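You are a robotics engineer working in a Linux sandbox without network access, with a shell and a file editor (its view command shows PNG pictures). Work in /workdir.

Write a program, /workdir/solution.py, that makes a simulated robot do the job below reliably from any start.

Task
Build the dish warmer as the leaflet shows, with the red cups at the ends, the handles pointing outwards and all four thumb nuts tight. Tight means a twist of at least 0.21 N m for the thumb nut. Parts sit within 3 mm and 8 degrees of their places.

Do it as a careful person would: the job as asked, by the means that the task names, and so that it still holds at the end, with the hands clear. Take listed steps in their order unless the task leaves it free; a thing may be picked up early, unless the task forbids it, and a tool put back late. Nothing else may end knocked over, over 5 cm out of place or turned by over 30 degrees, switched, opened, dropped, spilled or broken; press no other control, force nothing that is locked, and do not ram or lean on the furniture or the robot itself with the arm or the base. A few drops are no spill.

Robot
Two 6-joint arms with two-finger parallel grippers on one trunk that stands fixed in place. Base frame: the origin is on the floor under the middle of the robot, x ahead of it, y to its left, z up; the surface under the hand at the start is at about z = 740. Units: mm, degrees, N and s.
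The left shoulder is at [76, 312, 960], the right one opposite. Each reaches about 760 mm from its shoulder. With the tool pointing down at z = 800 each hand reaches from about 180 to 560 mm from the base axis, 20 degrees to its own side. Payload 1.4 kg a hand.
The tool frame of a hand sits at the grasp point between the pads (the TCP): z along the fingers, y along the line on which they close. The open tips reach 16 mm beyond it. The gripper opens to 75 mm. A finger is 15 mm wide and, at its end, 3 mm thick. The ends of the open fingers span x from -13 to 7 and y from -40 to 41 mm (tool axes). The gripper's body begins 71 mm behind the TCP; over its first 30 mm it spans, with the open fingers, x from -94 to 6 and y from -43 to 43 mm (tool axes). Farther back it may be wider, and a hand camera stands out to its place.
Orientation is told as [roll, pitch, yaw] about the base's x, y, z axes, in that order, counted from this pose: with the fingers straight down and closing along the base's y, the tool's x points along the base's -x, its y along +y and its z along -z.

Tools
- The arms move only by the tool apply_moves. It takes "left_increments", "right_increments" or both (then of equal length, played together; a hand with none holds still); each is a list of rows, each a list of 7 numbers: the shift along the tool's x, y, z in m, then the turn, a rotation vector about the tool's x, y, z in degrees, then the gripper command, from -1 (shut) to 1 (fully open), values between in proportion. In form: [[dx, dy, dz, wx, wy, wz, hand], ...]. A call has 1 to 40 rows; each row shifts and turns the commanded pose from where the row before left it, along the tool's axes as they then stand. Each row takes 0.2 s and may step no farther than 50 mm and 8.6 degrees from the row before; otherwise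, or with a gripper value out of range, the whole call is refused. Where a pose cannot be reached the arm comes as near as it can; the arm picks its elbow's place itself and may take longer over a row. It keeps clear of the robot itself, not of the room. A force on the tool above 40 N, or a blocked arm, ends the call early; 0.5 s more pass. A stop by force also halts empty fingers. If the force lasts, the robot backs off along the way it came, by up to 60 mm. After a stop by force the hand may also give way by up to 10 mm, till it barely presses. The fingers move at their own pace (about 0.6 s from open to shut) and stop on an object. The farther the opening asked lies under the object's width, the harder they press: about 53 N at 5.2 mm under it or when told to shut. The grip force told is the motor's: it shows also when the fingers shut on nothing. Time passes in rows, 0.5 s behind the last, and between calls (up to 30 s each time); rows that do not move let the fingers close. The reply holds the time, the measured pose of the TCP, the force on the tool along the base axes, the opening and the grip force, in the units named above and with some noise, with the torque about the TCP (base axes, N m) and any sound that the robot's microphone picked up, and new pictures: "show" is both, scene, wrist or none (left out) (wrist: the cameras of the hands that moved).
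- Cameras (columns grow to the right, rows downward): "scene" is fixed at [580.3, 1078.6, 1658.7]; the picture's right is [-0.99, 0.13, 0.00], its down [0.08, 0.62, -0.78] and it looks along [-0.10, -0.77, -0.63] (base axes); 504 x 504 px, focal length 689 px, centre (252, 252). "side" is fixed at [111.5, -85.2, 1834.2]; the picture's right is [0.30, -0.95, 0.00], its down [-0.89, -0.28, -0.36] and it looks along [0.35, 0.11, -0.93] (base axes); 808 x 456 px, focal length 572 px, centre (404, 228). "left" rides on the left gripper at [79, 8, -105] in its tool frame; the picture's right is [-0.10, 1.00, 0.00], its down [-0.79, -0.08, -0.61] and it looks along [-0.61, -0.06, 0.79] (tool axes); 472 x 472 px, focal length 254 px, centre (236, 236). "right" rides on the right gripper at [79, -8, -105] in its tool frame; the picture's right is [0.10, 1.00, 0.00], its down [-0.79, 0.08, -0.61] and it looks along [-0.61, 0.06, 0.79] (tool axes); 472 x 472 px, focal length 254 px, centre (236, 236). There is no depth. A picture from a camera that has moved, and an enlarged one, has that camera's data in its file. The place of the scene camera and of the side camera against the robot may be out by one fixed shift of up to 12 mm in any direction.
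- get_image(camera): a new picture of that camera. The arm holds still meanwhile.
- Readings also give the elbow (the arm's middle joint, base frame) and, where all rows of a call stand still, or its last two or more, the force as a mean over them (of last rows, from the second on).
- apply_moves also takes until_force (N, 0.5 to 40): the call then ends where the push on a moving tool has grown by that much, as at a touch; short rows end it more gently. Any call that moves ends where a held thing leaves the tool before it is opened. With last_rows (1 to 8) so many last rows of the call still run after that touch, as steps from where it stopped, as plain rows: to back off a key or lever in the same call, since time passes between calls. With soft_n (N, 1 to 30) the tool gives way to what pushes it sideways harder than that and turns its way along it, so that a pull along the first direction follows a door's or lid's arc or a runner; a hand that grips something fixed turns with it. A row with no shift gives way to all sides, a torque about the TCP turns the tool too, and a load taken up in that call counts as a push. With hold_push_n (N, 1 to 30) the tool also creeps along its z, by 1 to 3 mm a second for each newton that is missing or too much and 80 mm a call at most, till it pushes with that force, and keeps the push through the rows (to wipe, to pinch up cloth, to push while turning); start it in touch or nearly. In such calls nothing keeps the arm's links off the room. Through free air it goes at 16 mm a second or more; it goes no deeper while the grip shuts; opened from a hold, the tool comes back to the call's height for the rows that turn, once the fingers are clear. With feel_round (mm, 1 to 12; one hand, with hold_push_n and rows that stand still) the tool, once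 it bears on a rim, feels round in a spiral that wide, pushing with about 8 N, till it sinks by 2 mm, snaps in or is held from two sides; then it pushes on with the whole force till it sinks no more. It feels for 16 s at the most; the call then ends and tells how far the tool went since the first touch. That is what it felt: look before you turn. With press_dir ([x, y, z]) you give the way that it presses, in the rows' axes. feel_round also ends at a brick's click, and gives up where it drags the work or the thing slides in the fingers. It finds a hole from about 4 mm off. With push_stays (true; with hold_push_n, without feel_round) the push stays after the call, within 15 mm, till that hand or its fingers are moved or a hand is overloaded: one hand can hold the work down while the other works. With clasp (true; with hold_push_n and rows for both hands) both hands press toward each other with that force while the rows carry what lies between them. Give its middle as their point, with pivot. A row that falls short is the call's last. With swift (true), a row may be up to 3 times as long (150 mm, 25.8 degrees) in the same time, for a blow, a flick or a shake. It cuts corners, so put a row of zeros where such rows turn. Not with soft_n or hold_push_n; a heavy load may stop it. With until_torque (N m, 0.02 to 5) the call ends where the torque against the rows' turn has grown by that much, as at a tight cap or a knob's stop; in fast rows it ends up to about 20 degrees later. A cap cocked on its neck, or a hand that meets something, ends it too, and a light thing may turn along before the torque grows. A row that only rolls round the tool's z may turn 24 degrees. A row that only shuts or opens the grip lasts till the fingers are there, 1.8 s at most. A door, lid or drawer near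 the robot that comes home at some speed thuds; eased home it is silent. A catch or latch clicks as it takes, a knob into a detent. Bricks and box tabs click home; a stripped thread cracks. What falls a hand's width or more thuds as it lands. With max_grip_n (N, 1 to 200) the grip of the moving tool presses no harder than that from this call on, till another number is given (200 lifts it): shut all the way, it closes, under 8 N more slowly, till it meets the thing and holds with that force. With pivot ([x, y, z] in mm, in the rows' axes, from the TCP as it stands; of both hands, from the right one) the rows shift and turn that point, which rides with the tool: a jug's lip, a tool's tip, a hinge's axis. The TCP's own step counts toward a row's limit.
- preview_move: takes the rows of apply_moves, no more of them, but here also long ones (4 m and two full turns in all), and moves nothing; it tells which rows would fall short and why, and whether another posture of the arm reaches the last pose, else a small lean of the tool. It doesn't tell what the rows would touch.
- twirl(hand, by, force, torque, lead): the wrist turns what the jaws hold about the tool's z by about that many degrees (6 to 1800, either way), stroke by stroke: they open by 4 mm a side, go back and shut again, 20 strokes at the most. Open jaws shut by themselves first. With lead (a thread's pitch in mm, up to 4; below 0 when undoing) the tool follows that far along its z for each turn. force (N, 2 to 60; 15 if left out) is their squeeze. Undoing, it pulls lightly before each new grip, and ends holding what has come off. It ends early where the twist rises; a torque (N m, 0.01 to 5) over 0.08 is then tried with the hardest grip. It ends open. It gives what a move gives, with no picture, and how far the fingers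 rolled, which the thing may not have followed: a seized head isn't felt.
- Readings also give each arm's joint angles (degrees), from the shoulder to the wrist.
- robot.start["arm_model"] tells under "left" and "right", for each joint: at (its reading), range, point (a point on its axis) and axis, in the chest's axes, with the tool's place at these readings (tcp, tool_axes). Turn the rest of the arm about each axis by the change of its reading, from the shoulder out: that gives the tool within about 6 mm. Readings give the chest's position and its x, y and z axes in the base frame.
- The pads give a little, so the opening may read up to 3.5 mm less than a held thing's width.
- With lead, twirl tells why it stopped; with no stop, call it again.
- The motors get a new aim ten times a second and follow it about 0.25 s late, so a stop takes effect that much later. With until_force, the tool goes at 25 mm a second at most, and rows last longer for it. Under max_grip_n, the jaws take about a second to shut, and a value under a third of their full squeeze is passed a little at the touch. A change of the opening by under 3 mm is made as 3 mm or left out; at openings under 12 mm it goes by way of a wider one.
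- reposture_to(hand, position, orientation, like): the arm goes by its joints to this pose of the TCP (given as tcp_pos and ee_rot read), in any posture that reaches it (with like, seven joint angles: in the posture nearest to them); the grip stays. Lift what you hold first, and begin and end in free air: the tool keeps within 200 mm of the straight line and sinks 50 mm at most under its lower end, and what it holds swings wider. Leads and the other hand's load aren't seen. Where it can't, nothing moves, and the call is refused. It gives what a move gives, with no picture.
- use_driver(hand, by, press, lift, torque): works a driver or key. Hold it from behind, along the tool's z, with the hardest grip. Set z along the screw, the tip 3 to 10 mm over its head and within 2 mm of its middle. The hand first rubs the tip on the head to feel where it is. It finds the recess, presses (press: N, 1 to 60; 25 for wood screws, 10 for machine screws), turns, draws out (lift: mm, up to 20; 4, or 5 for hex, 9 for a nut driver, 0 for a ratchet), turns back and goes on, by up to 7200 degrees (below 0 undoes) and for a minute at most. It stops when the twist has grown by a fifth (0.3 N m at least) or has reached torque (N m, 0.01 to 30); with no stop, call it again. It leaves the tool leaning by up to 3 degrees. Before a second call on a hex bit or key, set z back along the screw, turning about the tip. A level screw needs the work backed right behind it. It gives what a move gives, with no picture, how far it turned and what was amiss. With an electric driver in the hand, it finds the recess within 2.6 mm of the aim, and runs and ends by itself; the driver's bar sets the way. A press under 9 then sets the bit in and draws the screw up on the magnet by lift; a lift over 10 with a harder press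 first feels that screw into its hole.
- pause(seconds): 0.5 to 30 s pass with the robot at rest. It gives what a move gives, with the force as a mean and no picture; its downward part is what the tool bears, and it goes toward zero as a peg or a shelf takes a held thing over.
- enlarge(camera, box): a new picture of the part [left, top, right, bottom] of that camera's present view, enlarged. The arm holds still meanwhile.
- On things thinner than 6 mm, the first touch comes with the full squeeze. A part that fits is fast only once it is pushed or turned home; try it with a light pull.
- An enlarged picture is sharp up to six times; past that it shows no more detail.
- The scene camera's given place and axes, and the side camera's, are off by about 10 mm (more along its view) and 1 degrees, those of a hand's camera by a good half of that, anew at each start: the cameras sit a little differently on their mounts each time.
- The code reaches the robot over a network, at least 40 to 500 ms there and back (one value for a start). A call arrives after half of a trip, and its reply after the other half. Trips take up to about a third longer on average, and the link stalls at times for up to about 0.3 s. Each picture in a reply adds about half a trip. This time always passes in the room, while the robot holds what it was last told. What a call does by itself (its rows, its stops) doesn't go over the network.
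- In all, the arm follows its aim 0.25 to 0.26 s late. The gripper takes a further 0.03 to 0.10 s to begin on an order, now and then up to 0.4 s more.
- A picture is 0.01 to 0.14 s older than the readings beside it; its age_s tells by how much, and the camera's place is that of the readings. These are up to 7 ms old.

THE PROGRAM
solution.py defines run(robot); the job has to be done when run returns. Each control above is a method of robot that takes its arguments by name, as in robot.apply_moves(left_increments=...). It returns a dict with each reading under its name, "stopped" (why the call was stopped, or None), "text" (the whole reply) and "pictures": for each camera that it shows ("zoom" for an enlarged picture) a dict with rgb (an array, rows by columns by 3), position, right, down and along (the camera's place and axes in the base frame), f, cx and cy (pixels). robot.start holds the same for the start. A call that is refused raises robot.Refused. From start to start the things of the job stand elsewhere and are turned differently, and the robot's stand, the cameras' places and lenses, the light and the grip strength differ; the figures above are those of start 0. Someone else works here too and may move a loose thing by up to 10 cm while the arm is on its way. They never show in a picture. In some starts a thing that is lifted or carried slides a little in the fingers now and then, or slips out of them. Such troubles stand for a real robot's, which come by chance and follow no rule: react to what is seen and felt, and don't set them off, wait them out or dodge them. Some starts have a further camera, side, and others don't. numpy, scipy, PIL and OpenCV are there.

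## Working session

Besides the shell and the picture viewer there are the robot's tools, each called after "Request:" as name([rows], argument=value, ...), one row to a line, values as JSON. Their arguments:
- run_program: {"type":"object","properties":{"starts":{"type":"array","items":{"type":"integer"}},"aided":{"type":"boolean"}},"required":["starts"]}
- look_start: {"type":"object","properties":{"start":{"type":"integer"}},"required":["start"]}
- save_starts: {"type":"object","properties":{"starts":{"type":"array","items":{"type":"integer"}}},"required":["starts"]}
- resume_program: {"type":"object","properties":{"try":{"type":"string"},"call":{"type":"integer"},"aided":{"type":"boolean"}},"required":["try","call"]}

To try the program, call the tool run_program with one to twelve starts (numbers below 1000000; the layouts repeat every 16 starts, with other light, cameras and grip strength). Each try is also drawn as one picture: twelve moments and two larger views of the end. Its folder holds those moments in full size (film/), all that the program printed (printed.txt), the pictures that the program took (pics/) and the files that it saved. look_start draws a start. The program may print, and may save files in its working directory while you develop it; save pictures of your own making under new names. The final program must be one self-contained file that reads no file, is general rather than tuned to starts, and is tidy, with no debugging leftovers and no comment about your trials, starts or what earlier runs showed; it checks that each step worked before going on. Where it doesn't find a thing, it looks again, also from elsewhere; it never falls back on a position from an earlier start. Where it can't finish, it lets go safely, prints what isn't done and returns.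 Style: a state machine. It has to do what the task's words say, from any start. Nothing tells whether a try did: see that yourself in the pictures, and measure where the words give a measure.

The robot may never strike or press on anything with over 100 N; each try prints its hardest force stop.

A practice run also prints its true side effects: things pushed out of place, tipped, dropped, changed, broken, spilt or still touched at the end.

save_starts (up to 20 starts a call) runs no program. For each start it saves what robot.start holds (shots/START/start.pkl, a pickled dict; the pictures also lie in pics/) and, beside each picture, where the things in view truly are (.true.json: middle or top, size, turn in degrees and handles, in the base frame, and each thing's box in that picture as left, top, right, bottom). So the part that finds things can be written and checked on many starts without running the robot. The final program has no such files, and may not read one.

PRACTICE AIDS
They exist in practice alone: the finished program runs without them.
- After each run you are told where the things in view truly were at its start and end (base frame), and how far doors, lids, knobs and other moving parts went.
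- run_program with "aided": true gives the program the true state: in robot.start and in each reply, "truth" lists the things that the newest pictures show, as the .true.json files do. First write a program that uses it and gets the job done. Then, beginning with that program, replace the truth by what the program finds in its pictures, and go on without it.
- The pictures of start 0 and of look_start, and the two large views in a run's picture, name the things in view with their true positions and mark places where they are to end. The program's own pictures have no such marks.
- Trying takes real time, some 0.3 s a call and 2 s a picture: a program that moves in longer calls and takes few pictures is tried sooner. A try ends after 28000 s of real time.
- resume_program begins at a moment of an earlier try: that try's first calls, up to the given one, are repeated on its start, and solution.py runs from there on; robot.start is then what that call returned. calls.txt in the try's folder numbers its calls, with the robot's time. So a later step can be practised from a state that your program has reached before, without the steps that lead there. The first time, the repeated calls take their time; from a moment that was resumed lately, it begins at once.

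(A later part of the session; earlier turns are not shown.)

```bash
cd /workdir && ls dev dev/src && wc -l dev/src/* solution.py && cat dev/build.sh && cat dev/x6.py
```

```text
dev:
build.sh
data.py
devlog.py
dims.py
ed.py
exp_head.py
fing.py
fing2.py
geo.py
kin0.py
kinds.py
l.sh
lib0.py
load.py
moves.py
p.sh
resume.txt
show.py
src
stat.py
t_board.py
t_body.py
t_body2.py
t_body3.py
t_body4.py
t_find.py
t_nut.py
t_plan.py
t_sv.py
util.py
x1.py
x2.py
x3.py
x4.py
x5.py
x6.py
zoom.py

dev/src:
10_math.py
20_shape.py
25_parts.py
27_hand.py
30_view.py
33_kinds.py
35_find.py
40_arm.py
45_calib.py
50_move.py
60_plan.py
70_job.py
   104 dev/src/10_math.py
   174 dev/src/20_shape.py
   122 dev/src/25_parts.py
    37 dev/src/27_hand.py
   213 dev/src/30_view.py
   110 dev/src/33_kinds.py
   173 dev/src/35_find.py
   283 dev/src/40_arm.py
    56 dev/src/45_calib.py
    57 dev/src/50_move.py
   262 dev/src/60_plan.py
   673 dev/src/70_job.py
  2327 solution.py
  4591 total
#!/bin/bash
# build.sh [stop] : dev build (with logging); build.sh final : the tidy program
cd /workdir
if [ "$1" = final ]; then cat dev/src/*.py | grep -v '#dev$' | sed 's/  #final$//' > solution.py
else (cat dev/src/*.py | grep -v '#final$'; cat dev/devlog.py; echo "DEV['stop'] = ${1:-99}"; [ -n "$2" ] && cat $2) > solution.py; fi
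python3 -m py_compile solution.py && wc -l solution.py
x_wrench = Job.wrench
def x_more(self, arm, nut):
    ok = x_wrench(self, arm, nut)
    if ok and len(self.todo) == 1:
        for most in (4, 5, 6, 8, 10, 13, 13):
            before = arm.joints[5]
            self.stroke(arm, arm.tool[:3, 3] - 10.5 * Z, most, 2)
            log('    wrench more', most, 'moved %.1f' % (arm.joints[5] - before), 'twist', arm.twist, 'w', arm.opening)
    return ok
Job.wrench = x_more
```

```bash
cd /workdir && cat dev/src/70_job*
```

```text
# ---------------------------------------------------------------- the job

class State(Enum):
    CALIBRATE = auto()
    SURVEY = auto()
    SEARCH = auto()
    CHOOSE = auto()
    SHIFT = auto()
    PICK = auto()
    LIFT_GRID = auto()
    SET_DOWN = auto()
    FIT = auto()
    TIGHTEN = auto()
    CHECK = auto()
    RECOVER = auto()
    GIVE_UP = auto()
    DONE = auto()


# Poses of the left hand as x, y, height, yaw and forward tilt; the right hand mirrors them.
PARK = (260, 430, 250, 10, 0)
LOOKOUTS = [(340, 170, 290, -40, 12), (300, 120, 280, -75, 0), (380, 280, 280, 0, 15)]
SURVEYS = [(400, 240, 270, 8, 24), (390, 440, 250, -12, 16), (300, 330, 270, 0, -3),
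           (440, 150, 230, 35, 20), (440, 500, 220, -40, 20), (290, 130, 260, -25, 0),
           (270, 450, 250, 15, -10), (480, 330, 200, 0, 20)]
TILES = ((0, 0, 256, 256), (216, 0, 472, 256))

LEVELS = (0.0, PLATE, 35.0, 80.0)    # heights at which a thing may have come to rest
PATIENCE = 8                         # setbacks that are borne for one part
SURE = 0.63                          # the merit from which a find is believed

PECKS = [(9, 0), (12, 2.5), (14, 3), (16, 3.5), (12, 4.5), (18, 3), (20, 4), (14, 5), (20, 4)]

STROKES = 16     # more than a nut needs
TIGHT = 0.5      # N m as the wrist reads it, with its own friction

ROUGH = spread(5, 3, 3, 3)         # between what was seen from afar and what is seen close by
MOVED = spread(25, 5, 8, 25)
NUDGED = spread(3, 0.5, 0.2, 1.5)
PUSHED = spread(14, 1, 0.3, 5)
CREEP = spread(0.4, 0.4, 0.15, 0.15)
SLIP = spread(0.15, 0.15, 0.5, 0.5)
SLID = spread(4, 4, 8, 8)


def over(arm, x, y, height, yaw, tilt):
    return pose([x, y * arm.side, TABLE + height], rot(yaw * arm.side * Z) @ rot(-tilt * Y) @ DOWN)


def levelled(thing):
    """The pose of a thing with a slight lean, which only the errors of sight give it, taken out."""
    axis = thing.frame[:3, 2]
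    for wanted in (Z, -Z, unit(axis * [1, 1, 0])):
        if angle(axis, wanted) < (6 if thing.kind.round else 2.5):
            return pose(thing.frame[:3, 3], rot(swing(axis, wanted)) @ thing.frame[:3, :3])
    return thing.frame


class Job:
    def __init__(self, robot):
        self.rig = Rig(robot)
        self.arms = list(self.rig.arms.values())
        self.base, self.loose = None, []
        self.todo, self.filled = seats(), []
        self.bases = {}    # the base as each hand's camera sees it from where it is
        self.plan = None
        self.lost = None   # a thing that has to be looked for, where it was last known to be
        self.origin = None  # where the thing in both hands was taken from
        self.setbacks = 0
        self.troubles = Setback, robot.Refused

    # ---- what stands where

    def seated(self, base=None):
        return [Thing(seat.kind, (base or self.base).frame @ seat.frame) for seat in self.filled]

    def solids(self, without=None):
        things = [thing for thing in [self.base, *self.loose] if thing and thing is not without]
        riders = self.seated() if without is not self.base else []
        return np.concatenate([solids_of(things + riders), WALLS])

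    def screens(self, without=None):
        return solids_of(thing for thing in [self.base, *self.seated(), *self.loose]
                         if thing is not without and thing.kind not in BOARDS)

    def over_base(self, thing, margin=15):
        return (abs(place(inv(self.base.frame), thing.frame[:3, 3])[:2]) - (165, 65) < margin).all()

    def settle(self, thing):
        """Sets a thing that was seen a little over or under its support down on it."""
        thing.frame = levelled(thing)
        boards = solids_of(other for other in self.loose if other.kind in BOARDS and other is not thing)
        flat = min(angle(thing.frame[:3, 2], Z) % 90, -angle(thing.frame[:3, 2], Z) % 90) < 0.1
        middle = np.r_[thing.skin.mean(0)[:2], TABLE + 4][None]
        floor = TABLE + (8 if flat and clearance(middle, 0, boards, 1, -np.inf)[0] < 0 else 0)
        height = thing.skin[:, 2].min() - floor
        if abs(height) < 5:
            thing.frame = shifted(thing.frame, -height * Z)

    # ---- going places

    def go(self, arm, joints):
        self.rig.follow({arm: free_path(arm, joints, self.solids())})

    def park(self, arm):
        joints = arm.joints_for(over(arm, *PARK))
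        if abs(joints - arm.joints).max() > 8:
            self.go(arm, joints)

    def travel(self, arm, tool):
        for other in self.arms:
            if other is not arm:
                self.park(other)
        self.go(arm, arm.joints_for(tool))

    # ---- calibration

    def calibrate(self):
        calibration = Calibration(self.arms)
        for arm in self.arms:
            self.rig.anchor(arm)
            self.go(arm, arm.joints_for(over(arm, *PARK)))
            for opening in (49, 30):
                self.rig.jaws({arm: opening})
                view = self.rig.look(arm, box=(116, 170, 356, 410))
                view.camera, view.screens = arm.given_mount, NOTHING
                fitted = best_fit(view, finger_outline(arm.opening), np.eye(4), spread(7, 7, 0.6, 0.6), searches=4)
                log('fingers', fitted.support, fitted.frame[:3, 3])  #dev
                if fitted.support > 0.6:
                    calibration.add_fingers(arm, fitted)
            arm.jaws = 0
        calibration.solve()
        for arm in self.arms:
            self.find_base(arm, calibration)
            postures = viewpoints(arm, self.base.frame[:3, 3], (260, 400), (45, 85), 170)
            for joints in varied(postures, 7, [arm.joints]):
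                self.go(arm, joints)
                self.sight_base(arm, self.rig.look(arm, self.base.skin, 10), calibration)
            if len(calibration.sightings[arm]) < 5:
                raise Setback("the base could not be made out")
        log('base', self.base.frame[:3, 3], heading(self.base.frame), 'rms', float(np.sqrt(np.mean(calibration.residuals(np.concatenate([arm.errors for arm in self.arms] + calibration.places)) ** 2))), *[arm.errors for arm in self.arms])  #dev
        return State.SURVEY

    def find_base(self, arm, calibration):
        for lookout in LOOKOUTS:
            self.travel(arm, over(arm, *lookout))
            view = self.rig.look(arm)
            guesses = scan(view, BASE)[:4]
            guesses += [guess @ pose((0, 24, 0)) @ spin(180) for guess in guesses[:2]]
            fits = [best_fit(view, BASE.shape, guess, spread(10, 12, 3, 3)) for guess in guesses]
            fitted = max(fits, key=lambda fitted: fitted.merit, default=None)
            log('find base', [(round(f.support, 2), round(f.seen, 2)) for f in fits], fitted and shot(view, BASE, fitted.frame))  #dev
            if fitted and fitted.support > 0.6 and fitted.seen > 0.5:
                if not calibration.places:
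                    calibration.add_place(fitted.frame)
                calibration.add_sighting(arm, view, fitted)
                self.base = Thing(BASE, calibration.solve(), SLACK)
                return
        raise Setback("the base was not found")

    def sight_base(self, arm, view, calibration):
        for size in (1, 2, 3):
            doubt = about(view.eye, self.base.frame, spread(5, 5, 1.2, 1.2) * size ** 2)
            fitted = best_fit(view, BASE.shape, self.base.frame, doubt, searches=3)
            log('  sight', size, 'sup %.2f seen %.2f' % (fitted.support, fitted.seen), gap(self.base.frame, fitted.frame))  #dev
            if fitted.support > 0.62:
                calibration.add_sighting(arm, view, fitted)
                self.base.frame = calibration.solve()
                return

    # ---- finding the parts

    def missing(self, kind):
        """How many things of a kind are neither seated nor surely known to lie somewhere."""
        return kind.count - sum(seat.kind is kind for seat in self.filled) - sum(
            thing.kind is kind and thing.merit > SURE for thing in self.loose)

    def survey(self):
        views = []
        for round_, lookouts in enumerate((SURVEYS[:3], SURVEYS[3:6], SURVEYS[6:])):
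            for arm in self.arms[::1 if round_ % 2 else -1]:
                arm.jaws = 0
                for lookout in lookouts:
                    self.travel(arm, over(arm, *lookout))
                    views += [self.rig.look(arm, box=box) for box in TILES]
                    shot(views[-2], tag='survey'); shot(views[-1], tag='survey')  #dev
            kinds = [kind for kind in PARTS + BOARDS if self.missing(kind)]
            self.loose = [thing for thing in self.loose if thing.kind not in kinds or thing.merit > SURE]
            found = identify(views, kinds, [self.base, *self.seated(), *self.loose])
            self.loose += found
            for thing in sorted(found, key=lambda thing: thing.kind not in BOARDS):
                self.settle(thing)
                log('  found', thing.kind.name, thing.merit, thing.frame[:3, 3].round(), 'tilt %.0f head %.0f' % (angle(thing.frame[:3, 2], Z), heading(thing.frame)))  #dev
            if not any(self.missing(kind) for kind in PARTS):
                break
        return State.CHOOSE

    def search(self):
        """Looks for a lost thing round the place where it was last known to be."""
        lost = self.lost
        self.lose(lost)
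        self.lost = None
        spot, views = np.r_[lost.frame[:2, 3], TABLE + 15], []
        arm = self.arms[0 if spot[1] > 0 else 1]
        arm.jaws = 0
        kind, size = lost.kind, np.ptp(lost.kind.shape.skin) / 2
        levels = LEVELS if lost is not self.base and self.over_base(lost, 100) else LEVELS[:1]
        if lost is self.base:
            kind = replace(BASE, shape=BASE.shape.carrying(self.seated(Thing(BASE, np.eye(4)))))
        postures = viewpoints(arm, spot, (240 + size / 2, 400), (42, 85), 150)
        for joints in varied(postures, 4, [arm.joints]):
            self.travel(arm, arm.tool_at(joints))
            views.append(self.rig.look(arm, spot[None], 120 + size))
            shot(views[-1], tag='search')  #dev
            known = self.loose if lost is self.base else [self.base, *self.seated(), *self.loose]
            found = identify(views, [kind], known, levels)
            log('  searched', lost.kind.name, [(round(t.merit, 2), t.frame[:3, 3].round(), round(angle(t.frame[:3, 2], Z))) for t in found])  #dev
            if len(views) > 1 and found and found[0].merit > SURE:
                self.settle(found[0])
                if lost is self.base:
                    self.base = replace(found[0], kind=BASE)
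                else:
                    self.loose.append(found[0])
                return State.CHOOSE
        return State.SURVEY

    # ---- what to do next

    def choose(self):
        if not self.todo:
            for arm in self.arms:
                self.park(arm)
            return State.DONE
        if len(self.filled) >= DEV.get('stop', 99): return State.DONE  #dev
        if self.lost:
            return State.SEARCH
        for arm in self.holders():
            self.plan = plan_down(arm, self.solids())
            return State.SET_DOWN
        x, y = self.base.frame[:2, 3]
        if not (310 < x < 390 and abs(y) < 60 and abs(abs(heading(self.base.frame)) - 90) < 15):
            return State.SHIFT
        seat = self.todo[0]
        things = [thing for thing in self.loose if thing.kind is seat.kind]
        if not things:
            self.lost = Thing(seat.kind, self.base.frame @ seat.frame)
            raise Setback(f"no {seat.kind.name} is in sight")
        for thing in things:
            if seat.holds(thing, self.base):
                return State.TIGHTEN if seat.thread else self.next_seat(thing)
        if seat.kind is GRID:
            return State.LIFT_GRID
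        things = [thing for thing in things if self.over_base(thing)] or things
        self.plan = plan_part(self.arms, things, seat, self.base, self.solids)
        log('  plan', seat.kind.name, self.plan.arm.hand, self.plan.risk, 'direct' if self.plan.rest is None else 'relay', self.plan.thing.frame[:3, 3].round(), 'lean %.0f/%.0f' % (angle(self.plan.pick[:3, 2], -Z), angle(self.plan.put[:3, 2], -Z)), 'put', self.plan.put[:3, 3].round())  #dev
        if not np.isfinite(self.plan.risk):
            self.lose(self.plan.thing)
            raise Setback(f"the {seat.kind.name} cannot be reached")
        return State.PICK

    def next_seat(self, part):
        self.loose.remove(part)
        self.filled.append(self.todo.pop(0))
        self.setbacks = 0
        for arm in self.arms:
            arm.mishaps = []
        return State.CHOOSE

    def lose(self, thing):
        self.lost = thing
        if thing in self.loose:
            self.loose.remove(thing)

    # ---- taking things

    def inspect(self, arm, thing, tool):
        """The thing as the hand's camera sees it, from where it waits to go down to the tool pose."""
        seen = replace(thing, doubt=ROUGH * (0.3 if thing.kind.weight else 1))
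        view = self.rig.look(arm, thing.skin if thing.kind.round else tool[None, :3, 3],
                             30 if thing.kind.round else 130)
        found = seen.track(view, self.screens(thing), CREEP, MOVED)
        seen.frame = levelled(seen)
        if not (found and close(tool, seen.frame @ inv(thing.frame) @ tool, 14, 12)):
            self.lose(thing)
            raise Setback(f"the {thing.kind.name} is not where it was")
        return seen

    def take(self, thing, tools, width):
        """Brings the open hands down round a thing and shuts them on it."""
        grasps = {arm: inv(thing.frame) @ tool for arm, tool in tools.items()}
        for second, (arm, tool) in enumerate(tools.items()):
            arm.jaws = min(width + SPARE, 75)
            if second:
                self.go(arm, arm.joints_for(backed_off(tool)))
            else:
                self.travel(arm, backed_off(tool))
        seen = {arm: self.inspect(arm, thing, tool) for arm, tool in tools.items()}
        tools = {arm: seen[arm].frame @ grasps[arm] for arm in tools}
        self.rig.glide({arm: shifted(tool, np.outer([22, 10], Z)) for arm, tool in tools.items()})
        self.lost = thing
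        if not self.rig.home_in(tools):
            raise Setback(f"the fingers do not get down round the {thing.kind.name}")
        self.rig.jaws(dict.fromkeys(tools, 0))
        log('    gripped', [arm.opening for arm in tools], width)  #dev
        if any(not -5 < arm.opening - width < 3 for arm in tools):
            raise Setback(f"the fingers have missed the {thing.kind.name}")
        for arm in tools:
            arm.load = replace(seen[arm], doubt=spread(2, 1.5, *[3 if len(tools) == 1 else 1] * 2))
            arm.burden = thing.kind.weight / len(tools)
        self.lost, self.origin = None, thing.frame
        if thing in self.loose:
            self.loose.remove(thing)

    def holders(self):
        return [arm for arm in self.arms if arm.load]

    def carry(self, route, pace=14.0, free=False):
        """Takes the held thing through these poses."""
< truncated lines 321-372 >
...kind.sites[0].width)
        motions = route @ inv(thing.frame)
        starts = {arm: arm.tool for arm in self.arms}
        for part in (motions[:1], motions[:1], motions[1:-1], shifted(motions[-1:], -3 * Z)):
            self.rig.glide({arm: part @ starts[arm] for arm in self.arms}, 8, free=False)
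            log('    weight', *[(arm.command - arm.joints, arm.sag(arm.joints)) for arm in self.arms])  #dev
        thing.frame = route[-1]
        if thing is not self.base:
            self.loose.append(thing)
        self.let_go(60)
        for arm in self.arms:
            self.rig.anchor(arm)
        arm = self.arms[0]
        seen = replace(thing, doubt=ROUGH)
        if seen.track(self.rig.look(arm), self.screens(thing), CREEP, MOVED):
            thing.frame = seen.frame
            self.settle(thing)

    def shift(self):
        self.haul(self.base, [(shifted(spin(turn), [x, y, TABLE]), abs(x - 350) / 400 + abs(y) / 300)
                              for turn in (-90, 90) for x in range(330, 371, 10) for y in range(-40, 41, 10)])
        return State.CHOOSE

    def lift_grid(self):
        seat, grid = self.todo[0], next(thing for thing in self.loose if thing.kind is GRID)
        goal = GRID.nearest(self.base.frame @ seat.frame, grid.frame)
        hover = shifted(goal, (seat.entry + 25) * Z)
        route = between(shifted(grid.frame, 30 * Z), hover, 6)
        route[1:, 2, 3] = np.minimum(route[0, 2, 3] + 45 * np.arange(1, 6), hover[2, 3])
        risk, grasps = plan_pair(self.arms, grid, np.concatenate([route, goal[None]]), self.solids(grid))
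        log('  grid risk', risk)  #dev
        if risk > 2 * TOO_RISKY:
            self.haul(grid, [(shifted(spin(90), [x, y, TABLE + 6]), abs(x - 520) / 400 + abs(y) / 300)
                             for x in range(470, 581, 10) for y in range(-60, 61, 10)])
            return State.CHOOSE
        self.take(grid, {arm: grid.frame @ grasp for arm, grasp in grasps.items()}, GRID.sites[0].width)
        motions = route @ inv(grid.frame)
        self.rig.glide({arm: motions @ arm.tool for arm in self.arms}, 20, free=False)
        return State.FIT

    # ---- fitting a part into its seat

    def see_base(self, arm, view, drift=CREEP):
        base = self.bases[arm]
        others = [thing for thing in self.loose if thing.kind not in BOARDS]
        screens = solids_of(self.seated(base) + others + ([arm.load] if arm.load else []))
        if not (base.track(view, screens, drift, NUDGED, least=0.55)
                or base.track(self.rig.look(arm), screens, drift, PUSHED)):
            self.lost = self.base
            raise Setback("the base is not where it was")

    def aim(self, arm, spot=ORIGIN):
        """The tool's pose that holds the part this far from its seat, in the base's axes."""
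        seat = self.todo[0]
        goal = self.bases[arm].frame @ shifted(seat.frame, spot)
        return seat.kind.nearest(goal, arm.load.frame) @ inv(arm.load.frame) @ arm.tool

    def offset(self, arm):
        """From its seat to the underside of the part where the hand holds it, in the base's axes."""
        middle = arm.tool if arm.load.kind is GRID else arm.load.frame
        point = np.r_[middle[:2, 3], arm.load.skin[:, 2].min()]
        return (point - place(self.aim(arm) @ inv(arm.tool), point)) @ self.bases[arm].frame[:3, :3]

    def lowest(self, arm):
        """How close over its seat the hand can take the part without touching anything itself."""
        base, heights = self.bases[arm], np.arange(self.todo[0].entry + 4, -1, -1)
        room = hand_clearance(shifted(self.aim(arm), np.outer(heights, Z)), arm.opening,
                              solids_of([base] + self.seated(base)), 1)
        return heights[np.minimum.accumulate(room) > -0.5].min(initial=heights[0] + 1)

    def measure(self, arm, margin=None):
        """Finds both the held part and the base in one picture."""
        spots = np.array([arm.tool[:3, 3], np.r_[arm.tool[:2, 3], TABLE]])
        view = self.rig.look(arm, spots, margin or (38 if arm.load.kind.round else 75))
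        self.see_load(arm, view)
        self.see_base(arm, view)
        log('    offset', self.offset(arm), 'tilt', float(angle(arm.load.frame[:3, 2], self.bases[arm].frame[:3, 2])))  #dev

    def lower(self, spots, trims, pace, free=False):
        """Takes the part through these places, which are given from its seat."""
        self.rig.glide({arm: [self.aim(arm, spot + trim) for spot in spots]
                        for arm, trim in trims.items()}, pace, free)

    def peck(self, trims, depth, stir):
        """Sets the part onto what takes it, presses on, and stirs it round by so many mm."""
        entry = self.todo[0].entry
        circles = list(np.tile(disc(stir, entry - depth, 8), (2, 1))) if stir else []
        self.lower([(entry + 4) * Z, (entry + 1) * Z, (entry - depth) * Z, *circles, (entry - depth) * Z], trims, 3)
        for arm in trims:
            self.measure(arm)

    def trim(self, arm, trim):
        """A better trim for a part that is stuck: the touch tells its true height, and so its distance."""
        offset = self.offset(arm)
        sight = unit(arm.tool[:3, :3] @ (12 * Z - arm.mount[:3, 3])) @ self.bases[arm].frame[:3, :3]
        error = np.clip(offset[2], self.todo[0].entry - 2, self.todo[0].entry) - offset[2]
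        offset += 0.7 * sight * np.clip(error / min(sight[2], -0.4), -6, 6)
        log('    stuck', offset, 'trim', trim)  #dev
        return np.clip(trim - 0.7 * offset * [1, 1, 0], -5, 5)

    def enter(self, trims, lowest):
        """Pecks again and again, ever more firmly, till the part is in."""
        seat = self.todo[0]
        inside = max(seat.entry - 4, (seat.entry + lowest) / 2)
        for depth, stir in PECKS:
            self.peck(trims, depth, stir)
            stuck = [arm for arm in trims if self.offset(arm)[2] > inside]
            if not stuck:
                return
            trims.update({arm: self.trim(arm, trims[arm]) for arm in stuck})
        raise Setback(f"the {seat.kind.name} does not go into its seat")

    def fit_part(self):
        seat, arms = self.todo[0], self.holders()
        if len(arms) == 1:
            self.travel(arms[0], shifted(self.plan.put, (seat.entry - seat.drop + 25) * Z))
        for arm in arms:
            self.bases[arm] = replace(self.base, doubt=spread(3, 2, 0.6, 0.8))
            self.measure(arm, 200)
        lowest = max(seat.drop, *(self.lowest(arm) for arm in arms))
        log('    lowest', lowest)  #dev
        if lowest > max(seat.entry / 2, min(seat.entry + 2, 10), seat.drop):
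            raise Setback(f"the {seat.kind.name} lies badly in the hand")
        trims = dict.fromkeys(arms, ORIGIN)
        for height in (7, 5, 5):
            self.lower([(seat.entry + height) * Z], trims, 8, free=True)
            for arm in arms:
                self.measure(arm)
            if max(np.linalg.norm(self.offset(arm)[:2]) for arm in arms) < 2.5:
                break
        self.enter(trims, lowest)
        if seat.thread:
            self.stroke(arms[0], arms[0].load.frame[:3, 3], 65, 7)
        elif seat.entry - 9 > lowest:
            self.lower([lowest * Z], trims, 9)
            log('    down', *[self.offset(arm) for arm in arms])  #dev
        self.plan = replace(self.plan, arm=arms[0])
        self.let_go(max(seat.entry, 20) + 20)
        return State.CHECK

    def check(self):
        seat, arm = self.todo[0], self.plan.arm
        base = self.bases[arm]
        part = Thing(seat.kind, shifted(base.frame @ seat.frame, seat.thread * Z), spread(2, 3, 4, 1))
        view = self.rig.look(arm, part.skin, 35)
        self.loose.append(part)
        self.see_base(arm, view, CREEP * 4)
        self.base.frame = levelled(base)
        self.settle(self.base)
        part.frame = shifted(base.frame @ seat.frame, seat.thread * Z)
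        found = part.track(view, solids_of([base] + self.seated(base)), CREEP, SLID)
        part.move(self.base.frame @ inv(base.frame))
        log('  checked', seat.kind.name, found, gap(seat.kind.nearest(self.base.frame @ seat.frame, part.frame), part.frame))  #dev
        if not (found and seat.holds(part, self.base)):
            self.lose(part)
            raise Setback(f"the {seat.kind.name} does not sit right")
        return State.CHOOSE

    # ---- tightening a nut

    def stroke(self, arm, nut, most, pace, **options):
        """Turns the hand on about a nut, pressing lightly."""
        arc = arc_over(arm, nut, press=3)
        arc = arc[arc[:, 5] > arm.joints[5] + 1][:most]
        if len(arc):
            self.rig.follow({arm: arc[::-pace][::-1]}, free=False, swift=pace > 7, **options)

    def wind_back(self, arm, nut):
        """Brings the open fingers round the nut, with the wrist wound back."""
        arc = arc_over(arm, nut.frame[:3, 3])
        self.rig.jaws({arm: 46}, relax=True)
        self.rig.follow({arm: arc[:np.searchsorted(arc[:, 5], arm.joints[5]) + 1:20][::-1]}, swift=True)
        self.see_nut(arm, nut)
        tool = arm.tool_at(arc_over(arm, nut.frame[:3, 3])[0])
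        if not (close(arm.tool, tool, 3, 5) or self.rig.home_in({arm: tool})):
            raise Setback("the fingers do not get round the thumb nut")

    def see_nut(self, arm, nut):
        view = self.rig.look(arm, nut.skin, 25)
        if not nut.track(view, NOTHING, spread(0.7, 1.5, 0.5, 0.1), spread(4, 3, 2, 0.1)):
            self.lose(nut)
            raise Setback("the thumb nut is not on its rod")

    def grip_nut(self, arm, squeeze):
        self.rig.jaws({arm: 0}, squeeze=squeeze)
        if abs(arm.opening - NUT.sites[0].width) > 3.5:
            raise Setback("the fingers have missed the thumb nut")

    def wrench(self, arm, nut):
        """Twists a nut by steps too short to overstrain it; says whether it has got tight."""
        self.grip_nut(arm, 200)
        loose = 0
        while loose < 3 and arm.room(arm.joints) > 4:
            before = arm.joints[5]  #dev
            self.stroke(arm, arm.tool[:3, 3] - 10.5 * Z, 3, 3)
            log('    wrench moved %.1f' % (arm.joints[5] - before), 'twist', arm.twist, 'w', arm.opening)  #dev
            if arm.twist > TIGHT:
                return True
            loose = loose + 1 if arm.twist < TIGHT / 2 else 0
        return False

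    def tighten(self):
        seat = self.todo[0]
        nut = next(thing for thing in self.loose if thing.kind is NUT and seat.holds(thing, self.base))
        arm, level = self.arms[0 if nut.frame[1, 3] > 0 else 1], place(self.base.frame, seat.frame[:3, 3])[2]
        arm.jaws = 46
        self.travel(arm, shifted(arm.tool_at(arc_over(arm, nut.frame[:3, 3])[0]), 30 * Z))
        nut.doubt = ROUGH
        self.see_nut(arm, nut)
        self.rig.glide({arm: [arm.tool_at(arc_over(arm, nut.frame[:3, 3])[0])]}, 8)
        for _ in range(STROKES):
            self.wind_back(arm, nut)
            height = nut.frame[2, 3] - level
            log('    nut height', height, 'in tool', place(inv(arm.tool), nut.frame[:3, 3]))  #dev
            if height < 1.5 and self.wrench(arm, nut):
                self.rig.jaws({arm: 46}, relax=True)
                self.rig.glide({arm: [shifted(arm.tool, 40 * Z)]})
                return self.next_seat(nut)
            self.grip_nut(arm, 20)
            with suppress(Stopped):
                self.stroke(arm, nut.frame[:3, 3], 360, 12, until_torque=0.2)
            log('    stroked', arm.joints[5], arm.twist, arm.opening)  #dev
        raise Setback("the thumb nut does not get tight")

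    # ---- when something goes wrong

    def put_back(self):
        """Puts the grid down where it came from, or the base where it is."""
        thing = self.holders()[0].load
        goal = self.origin
        if thing.kind is BASE:
            goal = shifted(spin(heading(thing.frame)), np.r_[thing.frame[:2, 3], TABLE])
        route = between(thing.frame, goal, 6)
        route[:, 2, 3] = TABLE + ROD_TOP + 25 if self.over_base(thing) else thing.frame[2, 3]
        route[-1, 2, 3] = min(route[-1, 2, 3], TABLE + 60)
        self.carry(np.concatenate([route if thing.kind is GRID else route[:0], shifted(goal[None], -3 * Z)]))
        self.let_go(60)
        self.lost = self.base if thing.kind is BASE else Thing(GRID, goal)

    def free(self, arm):
        """Takes a hand up and away from whatever it touches."""
        if arm.load:
            self.lift(arm, free=False)
        elif arm.tool[2, 3] < TABLE + 150:
            self.rig.jaws({arm: max(arm.jaws, min(arm.opening + LOOSE, 75))}, relax=True)
            self.rig.glide({arm: [shifted(arm.tool, 25 * Z), shifted(backed_off(arm.tool), 15 * Z)]}, free=False)
        self.rig.anchor(arm)

    def recover(self):
        for arm in self.arms:
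            if self.plan and self.plan.arm is arm:
                arm.mishaps += [self.plan.pick, self.plan.put]
            if arm.load and arm.opening < 4:
                self.lost = self.base if arm.load.kind is BASE else arm.load
                arm.load, arm.burden = None, 0.0
        self.plan = None
        if any(arm.load.kind.weight for arm in self.holders()):
            self.put_back()
        for arm in self.arms:
            self.free(arm)
        return State.CHOOSE if self.base else State.CALIBRATE

    def give_up(self):
        """Sets down what the hands hold and takes them out of the way, as far as that works."""
        with suppress(*self.troubles):
            self.recover()
        for arm in self.arms:
            with suppress(*self.troubles):
                if arm.load:
                    self.plan = plan_down(arm, self.solids())
                    self.set_down()
            with suppress(*self.troubles):
                if arm.load:
                    self.let_go(45)
                self.park(arm)
        return State.DONE


def run(robot):
    job, state = Job(robot), State.CALIBRATE  #final
    job, state = resumed(robot)  #dev
    steps = {
        State.CALIBRATE: job.calibrate, State.SURVEY: job.survey, State.SEARCH: job.search,
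        State.CHOOSE: job.choose,
        State.SHIFT: job.shift, State.PICK: job.pick, State.LIFT_GRID: job.lift_grid,
        State.SET_DOWN: job.set_down, State.FIT: job.fit_part, State.TIGHTEN: job.tighten,
        State.CHECK: job.check, State.RECOVER: job.recover, State.GIVE_UP: job.give_up,
    }
    while state is not State.DONE:
        checkpoint(job, state)  #dev
        try:
            state = steps[state]()
        except job.troubles as setback:
            log('SETBACK', setback)  #dev
            job.setbacks += 1
            state = State.RECOVER if job.setbacks <= PATIENCE else State.GIVE_UP
        except Exception:  #dev
            import traceback; log('CRASH', traceback.format_exc()); return  #dev
    if job.todo:
        print("Not done:", ", ".join(seat.kind.name for seat in job.todo))
    else:
        print("The dish warmer is built, and its four nuts are tight.")
```

```bash
cd /workdir && sed -n 318,375p dev/src/70_job.py; cat dev/src/40_arm.py
```

```text
    def carry(self, route, pace=14.0, free=False):
        """Takes the held thing through these poses."""
        self.rig.glide({arm: route @ inv(arm.load.frame) @ arm.tool for arm in self.holders()}, pace, free)

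    def let_go(self, rise):
        """Opens the hands that hold something and takes them up and away."""
        arms = self.holders()
        for arm in arms:
            arm.load, arm.burden = None, 0.0
        self.rig.jaws({arm: min(arm.opening + LOOSE + 2, 75) for arm in arms}, relax=True)
        self.rig.glide({arm: [shifted(arm.tool, 10 * Z), shifted(arm.tool, rise * Z)] for arm in arms})

    def lift(self, arm, free=True):
        """Draws what the hand holds straight up, off any peg or rod that it may be on."""
        rise = 22.0
        rods = place(self.base.frame, RODS + np.clip(arm.load.frame[2, 3] - TABLE, 0, ROD_TOP) * Z)
        if clearance(rods, 0, arm.load.solids, 1, -np.inf).min() < 0:
            rise = max(rise, TABLE + ROD_TOP + 10 - arm.load.skin[:, 2].min())
        way = [shifted(arm.tool, rise * Z), shifted(backed_off(arm.tool), (rise - 22) * Z)]
        self.rig.glide({arm: way}, free=free)

    def see_load(self, arm, view=None):
        view = view or self.rig.look(arm, arm.load.skin, 12)
        if not arm.load.track(view, self.screens(), SLIP, SLID):
            raise Setback(f"the {arm.load.kind.name} cannot be made out in the hand")
        log('    in hand', *(lambda g: (g[:3, 3], g[:3, 2]))(inv(arm.tool) @ arm.load.frame))  #dev

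    def pick(self):
        plan = self.plan
        self.take(plan.thing, {plan.arm: plan.pick}, plan.width)
        self.lift(plan.arm)
        self.see_load(plan.arm)
        return State.FIT if plan.rest is None else State.SET_DOWN

    def set_down(self):
        arm, thing = self.plan.arm, self.plan.arm.load
        self.travel(arm, shifted(self.plan.put, 25 * Z))
        seen = thing.track(self.rig.look(arm, thing.skin, 15), self.screens(), SLIP, SLID)
        self.carry(shifted(thing.kind.nearest(self.plan.rest, thing.frame), np.outer([8, -3], Z)), 5)
        self.let_go(45)
        self.settle(thing)
        self.loose.append(thing)
        if not seen:
            self.lose(thing)
        return State.CHOOSE

    # ---- moving the base and the grid with both hands

    def haul(self, thing, goals):
        risk, grasps, route = plan_shift(self.arms, thing, goals, self.solids(thing))
        if not np.isfinite(risk):
            raise Setback(f"the {thing.kind.name} cannot be moved")
        log('  haul', risk, route[-1][:3, 3], heading(route[-1]), 'height', route[0][2, 3] - thing.frame[2, 3])  #dev
        self.take(thing, {arm: thing.frame @ grasp for arm, grasp in grasps.items()}, thing.kind.sites[0].width)
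        motions = route @ inv(thing.frame)
        starts = {arm: arm.tool for arm in self.arms}
        for part in (motions[:1], motions[:1], motions[1:-1], shifted(motions[-1:], -3 * Z)):

# ---------------------------------------------------------------- the arms

STIFFNESS = np.array([1.4, 1.4, 1.4, 0.7, 0.2, 0.2])    # of the joints, in N m a degree


class Setback(Exception):
    """A step has not gone as it was meant to."""


class Stopped(Setback):
    """The robot has ended a move early."""


class Chain:
    """An arm's kinematics as its motors read them: yaw, three pitches, wrist yaw and roll."""

    def __init__(self, model, chest):
        real = [0, 1, 3, 4, 5, 6]
        self.zero, self.limits = np.array(model["at"])[real], np.array(model["range"])[real]
        self.axes = unit(np.array(model["axis"])[real])
        self.points = np.array(model["point"])[real] + chest
        axes = Rotation.from_matrix(np.array(model["tool_axes"]).T).as_matrix()
        self.tool = pose(np.add(model["tcp"], chest), axes)
        self.wrist = self.points[4] + self.axes[4] * (self.axes[4] @ (self.points[5] - self.points[4]))

    def forward(self, joints):
        out = np.eye(4)
        for k, (axis, point) in enumerate(zip(self.axes, self.points)):
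            turn = rot(np.multiply.outer(joints[..., k] - self.zero[k], axis))
            out = out @ pose(point - turn @ point, turn)
        return out @ self.tool

    def inverse(self, tool):
        """Joint angles with the elbow up; it stays a little bent where the pose is out of reach."""
        def about(axis, a, b):
            flat = np.sum(a * b, -1) - np.sum(a * axis, -1) * np.sum(b * axis, -1)
            return np.degrees(np.arctan2(np.sum(np.cross(a, b) * axis, -1), flat))

        def turned(axis, degrees):
            return rot(np.multiply.outer(degrees, axis))

        def flat(v):
            return v - np.multiply.outer(v @ pitch, pitch)

        yaw, pitch, _, _, swivel, roll = self.axes
        foot, shoulder, elbow, cuff = self.points[:4]
        moved = tool @ inv(self.tool)
        wrist = place(moved, self.wrist) - foot
        q1 = about(yaw, self.wrist - foot, wrist)
        back = turned(yaw, -q1)
        rotation, wrist = back @ moved[..., :3, :3], (back @ wrist[..., None])[..., 0] + foot
        side = np.cross(swivel, roll) @ pitch
        q5 = np.degrees(np.arcsin(np.clip(rotation @ roll @ pitch, -1, 1))
                        - np.arcsin(roll @ pitch)) * np.sign(side)
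        total = about(pitch, turned(swivel, q5) @ roll, rotation @ roll)
        rest = turned(swivel, -q5) @ turned(pitch, -total) @ rotation
        q6 = about(roll, swivel, rest @ swivel)
        reach = flat(wrist - turned(pitch, total) @ (self.wrist - cuff) - shoulder)
        upper, lower = flat(elbow - shoulder), flat(cuff - elbow)
        cosine = (np.sum(reach ** 2, -1) - upper @ upper - lower @ lower) / (
            2 * np.linalg.norm(upper) * np.linalg.norm(lower))
        bend = about(pitch, upper, lower)
        q3 = np.sign(bend) * np.degrees(np.arccos(np.clip(cosine, -1, 0.994))) - bend
        q2 = about(pitch, upper + turned(pitch, q3) @ lower, reach)
        return wrap(np.stack([q1, q2, q3, total - q2 - q3, q5, q6], -1) + self.zero)


def read_pose(reply, hand):
    turn = Rotation.from_euler("xyz", reply[hand + "_ee_rot"], degrees=True).as_matrix()
    return pose(reply[hand + "_tcp_pos"], turn @ DOWN)


def read_camera(picture):
    axes = np.array([picture[name] for name in ("right", "down", "along")]).T
    return pose(picture["position"], Rotation.from_matrix(axes).as_matrix())


def lead(joints, way):
    """How far the command has to lead each joint before it follows this way against its friction."""
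    stretch = np.sin(joints[..., 1:2] * RAD) * np.eye(6)[1]
    return ([0, -0.05, -0.2, -0.03, 0, 0] - 0.4 * stretch
            + way * ([0.24, 0.88, 0.9, 0.74, 0.87, 0.8] + 0.92 * stretch))


class Arm:
    """One arm: where it is read to be, where it is told to be, and where it truly is."""

    def __init__(self, hand, start):
        self.hand, self.side = hand, 1 if hand == "left" else -1
        self.chain = Chain(start["arm_model"][hand], np.array(start["chest position"]))
        self.picture = start["pictures"][hand]
        self.given_mount = inv(read_pose(start, hand)) @ read_camera(self.picture)
        self.errors = np.zeros(18)    # joint offsets, then steps of the arm's stand and camera
        self.load, self.burden = None, 0.0    # the thing in the hand, and the weight borne
        self.mishaps = []                     # poses of the tool at which something has failed
        self.read(start)
        self.command, self.jaws = self.joints, self.opening

    def read(self, reply):
        joints = self.chain.inverse(read_pose(reply, self.hand))
        if self.load:
            self.load.move(self.tool_at(joints) @ inv(self.tool))
        self.joints = joints
        self.posture = list(reply[self.hand + "_joint angles"])
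        self.opening = reply[self.hand + "_grip_width"]
        self.twist = reply[self.hand + "_wrist_torque"][2]

    def stand(self, errors):
        foot = pose(self.chain.points[0])
        return nudged(foot, errors[6:12]) @ inv(foot)

    def tool_at(self, joints, errors=None):
        errors = self.errors if errors is None else errors
        return self.stand(errors) @ self.chain.forward(joints + errors[:6])

    def camera_at(self, joints, errors):
        return self.tool_at(joints, errors) @ nudged(self.given_mount, errors[12:])

    @property
    def tool(self):
        return self.tool_at(self.joints)

    @property
    def mount(self):
        return nudged(self.given_mount, self.errors[12:])

    def joints_for(self, tool):
        return self.chain.inverse(inv(self.stand(self.errors)) @ tool) - self.errors[:6]

    def room(self, joints):
        """Degrees left to a joint's limit, or to a stretched or folded elbow; negative if none."""
        low, high = self.chain.limits.T + [[3, 3, 18.5, 3, 12, 3], [-3, -3, -36, -3, -12, -3]]
        return np.minimum((joints - low) / [1, 1, 3, 1, 1, 1], high - joints).min(-1)

    def sag(self, joints):
        """How far the burden bends the joints at each of these postures."""
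        rise = self.chain.forward(joints[..., None, :] + 0.01 * np.eye(6))[..., 2, 3]
        lever = (rise - self.chain.forward(joints)[..., None, 2, 3]) / (0.01 * RAD) / 1000
        return self.burden * lever / STIFFNESS

    def paced(self, path):
        """Postures along a finely given path, as far apart as one row may take them."""
        tools = self.chain.forward(path)
        steps = gap(tools[:-1], tools[1:])
        rows = np.maximum(np.linalg.norm(steps[:, :3], axis=1) / 42,
                          np.linalg.norm(steps[:, 3:], axis=1) / 7.5)
        reached = np.r_[0, rows.cumsum()]
        share = np.linspace(0, reached[-1], int(reached[-1]) + 2)[1:]
        return np.column_stack([np.interp(share, reached, joint) for joint in path.T])

    def commands(self, path):
        """The joint commands that take the arm along a path in spite of its friction."""
        path = np.vstack([self.joints, path])
        steps = np.diff(path, axis=0)
        ways = np.sign(steps) * (abs(steps) > 0.02) * (np.ptp(path, axis=0) > 0.08)
        for k in range(1, len(ways)):
            ways[k] = np.where(ways[k] == 0, ways[k - 1], ways[k])
        self.way = ways[-1]  #dev
        return path + self.sag(path) + lead(path, np.vstack([ways[0], ways]))

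    def rows(self, track):
        """Joint commands as the rows of a move."""
        tools = self.chain.forward(track)
        steps = inv(tools[:-1]) @ tools[1:]
        grip = np.full(len(steps), np.clip(self.jaws / 37.5 - 1, -1, 1))
        return np.c_[steps[:, :3, 3] / 1000, rotvec(steps[:, :3, :3]), grip]


class Rig:
    """Sends the arms' moves to the robot and takes the pictures of the hand cameras."""

    def __init__(self, robot):
        self.robot = robot
        self.arms = {hand: Arm(hand, robot.start) for hand in HANDS}

    def call(self, name, **arguments):
        reply = getattr(self.robot, name)(**arguments)
        called(self, name, arguments, reply)  #dev
        for arm in self.arms.values():
            if arm.hand + "_tcp_pos" in reply:
                arm.read(reply)
            if reply["stopped"] and arm.hand + "_increments" in arguments:
                arm.command = arm.joints
        for arm in self.arms.values():
            if arm.load and arm.opening < 4:
                raise Setback(f"the {arm.load.kind.name} has slipped out of the hand")
        return reply

    def anchor(self, arm):
        """Makes the robot's own command known again; the hand has to be in free air."""
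        tool = arm.chain.forward(arm.joints)
        turn = Rotation.from_matrix(tool[:3, :3] @ DOWN).as_euler("xyz", degrees=True)
        arm.command = arm.joints
        self.call("reposture_to", hand=arm.hand, position=tool[:3, 3].tolist(),
                  orientation=turn.tolist(), like=arm.posture)

    def play(self, commands, rest=0, **options):
        """Runs the arms' joint commands together."""
        length = max(len(c) for c in commands.values())
        tracks = {arm: np.vstack([arm.command, c, np.tile(c[-1], (length - len(c) + rest, 1))])
                  for arm, c in commands.items()}
        turn = 25.5 if options.get("swift") else 8.5
        while True:
            rows = {arm: arm.rows(track) for arm, track in tracks.items()}
            long = np.flatnonzero(np.any([
                (np.linalg.norm(r[:, :3], axis=1) > 0.049) | (np.linalg.norm(r[:, 3:6], axis=1) > turn)
                for r in rows.values()], 0))
            if not len(long):
                break
            tracks = {arm: np.insert(t, long + 1, (t[long] + t[long + 1]) / 2, 0)
                      for arm, t in tracks.items()}
        for first in range(0, len(next(iter(rows.values()))), 40):
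            reply = self.call("apply_moves", **options, **{
                arm.hand + "_increments": r[first:first + 40].tolist() for arm, r in rows.items()})
            if reply["stopped"] or "out of reach" in reply["text"]:
                for arm in tracks:
                    arm.command = arm.joints
                raise Stopped(reply["stopped"] or "an arm has fallen short of its way")
        for arm, track in tracks.items():
            arm.command = track[-1]

    def follow(self, paths, free=True, **options):
        """Takes the arms along paths of joint angles; free says that they touch nothing."""
        before = {arm: arm.joints for arm in paths}  #dev
        paths = {arm: path.clip(*(arm.chain.limits + [2, -2]).T) for arm, path in paths.items()}
        self.play({arm: arm.commands(path) for arm, path in paths.items()}, 2, **options)
        for arm in paths:
            log('   ', arm.hand, len(paths[arm]), 'free' if free else 'touch', 'miss', gap(arm.tool_at(paths[arm][-1]), arm.tool), 'lead', arm.command - arm.joints, 'F', self.last[arm.hand + '_contact_force'], 'w', arm.opening)  #dev
            record(arm, before[arm], paths[arm], free)  #dev
            if free and not close(arm.tool, arm.tool_at(paths[arm][-1]), 18, 4):
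                raise Setback("an arm has not got where it was sent")

    def glide(self, goals, pace=14.0, free=True):
        """Takes the tools in step along straight lines, each through its list of poses."""
        paths, tools = {arm: [] for arm in goals}, {arm: arm.tool for arm in goals}
        for stage in zip(*goals.values()):
            steps = np.array([gap(tools[arm], goal) for arm, goal in zip(goals, stage)])
            count = int(max(np.linalg.norm(steps[:, :3], axis=1).max() / pace,
                            np.linalg.norm(steps[:, 3:], axis=1).max() / 5)) + 1
            for arm, step, goal in zip(goals, steps, stage):
                line = nudged(tools[arm], np.outer(np.arange(1, count + 1) / count, step))
                paths[arm] += list(arm.joints_for(line))
                tools[arm] = goal
        self.follow({arm: np.array(path) for arm, path in paths.items()}, free)

    def home_in(self, goals):
        """Takes the tools to poses close by, making up for what they fall short; says if they got there."""
        more = dict.fromkeys(goals, ORIGIN)
        for allowed in (2.2, 2.7, 3.5, 5):
            self.glide({arm: [shifted(goal, more[arm])] for arm, goal in goals.items()}, 6, free=False)
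            misses = {arm: gap(arm.tool, goal)[:3] for arm, goal in goals.items()}
            if all(np.linalg.norm(miss @ arm.tool[:3, :3] * [1, 0.6, 1]) < allowed
                   for arm, miss in misses.items()):
                return True
            more = {arm: np.clip(more[arm] + 0.4 * misses[arm], -6, 6) for arm in goals}
        return False

    def jaws(self, openings, relax=False, squeeze=200):
        """Opens or shuts the hands; relax takes off whatever the arms press with."""
        if relax:
            self.play({arm: arm.joints[None] + lead(arm.joints, 0) for arm in openings})
        for arm, opening in openings.items():
            arm.jaws = opening
        self.play({arm: arm.command[None] for arm in openings}, 1, max_grip_n=squeeze)

    def look(self, arm, points=None, margin=0.0, box=None):
        """A view of the hand's camera, enlarged round the points or to a box if given."""
        camera = arm.tool @ arm.mount
        if points is not None:
            view = View(arm.picture, camera)
            pixels = view.project(points)
            depth = np.linalg.norm(points - view.eye, axis=1).min()
            half = np.clip(np.ptp(pixels, axis=0).max() / 2 + margin * view.f / depth, 75, 236)
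            middle = np.clip((pixels.min(0) + pixels.max(0)) / 2, half, view.size - half)
            box = np.r_[middle - half, middle + half]
        if box is None:
            picture = self.call("get_image", camera=arm.hand)["pictures"][arm.hand]
        else:
            box = [int(round(edge)) for edge in box]
            picture = self.call("enlarge", camera=arm.hand, box=box)["pictures"]["zoom"]
        return View(picture, camera, hand_screens(arm.opening) @ inv(arm.tool))
```

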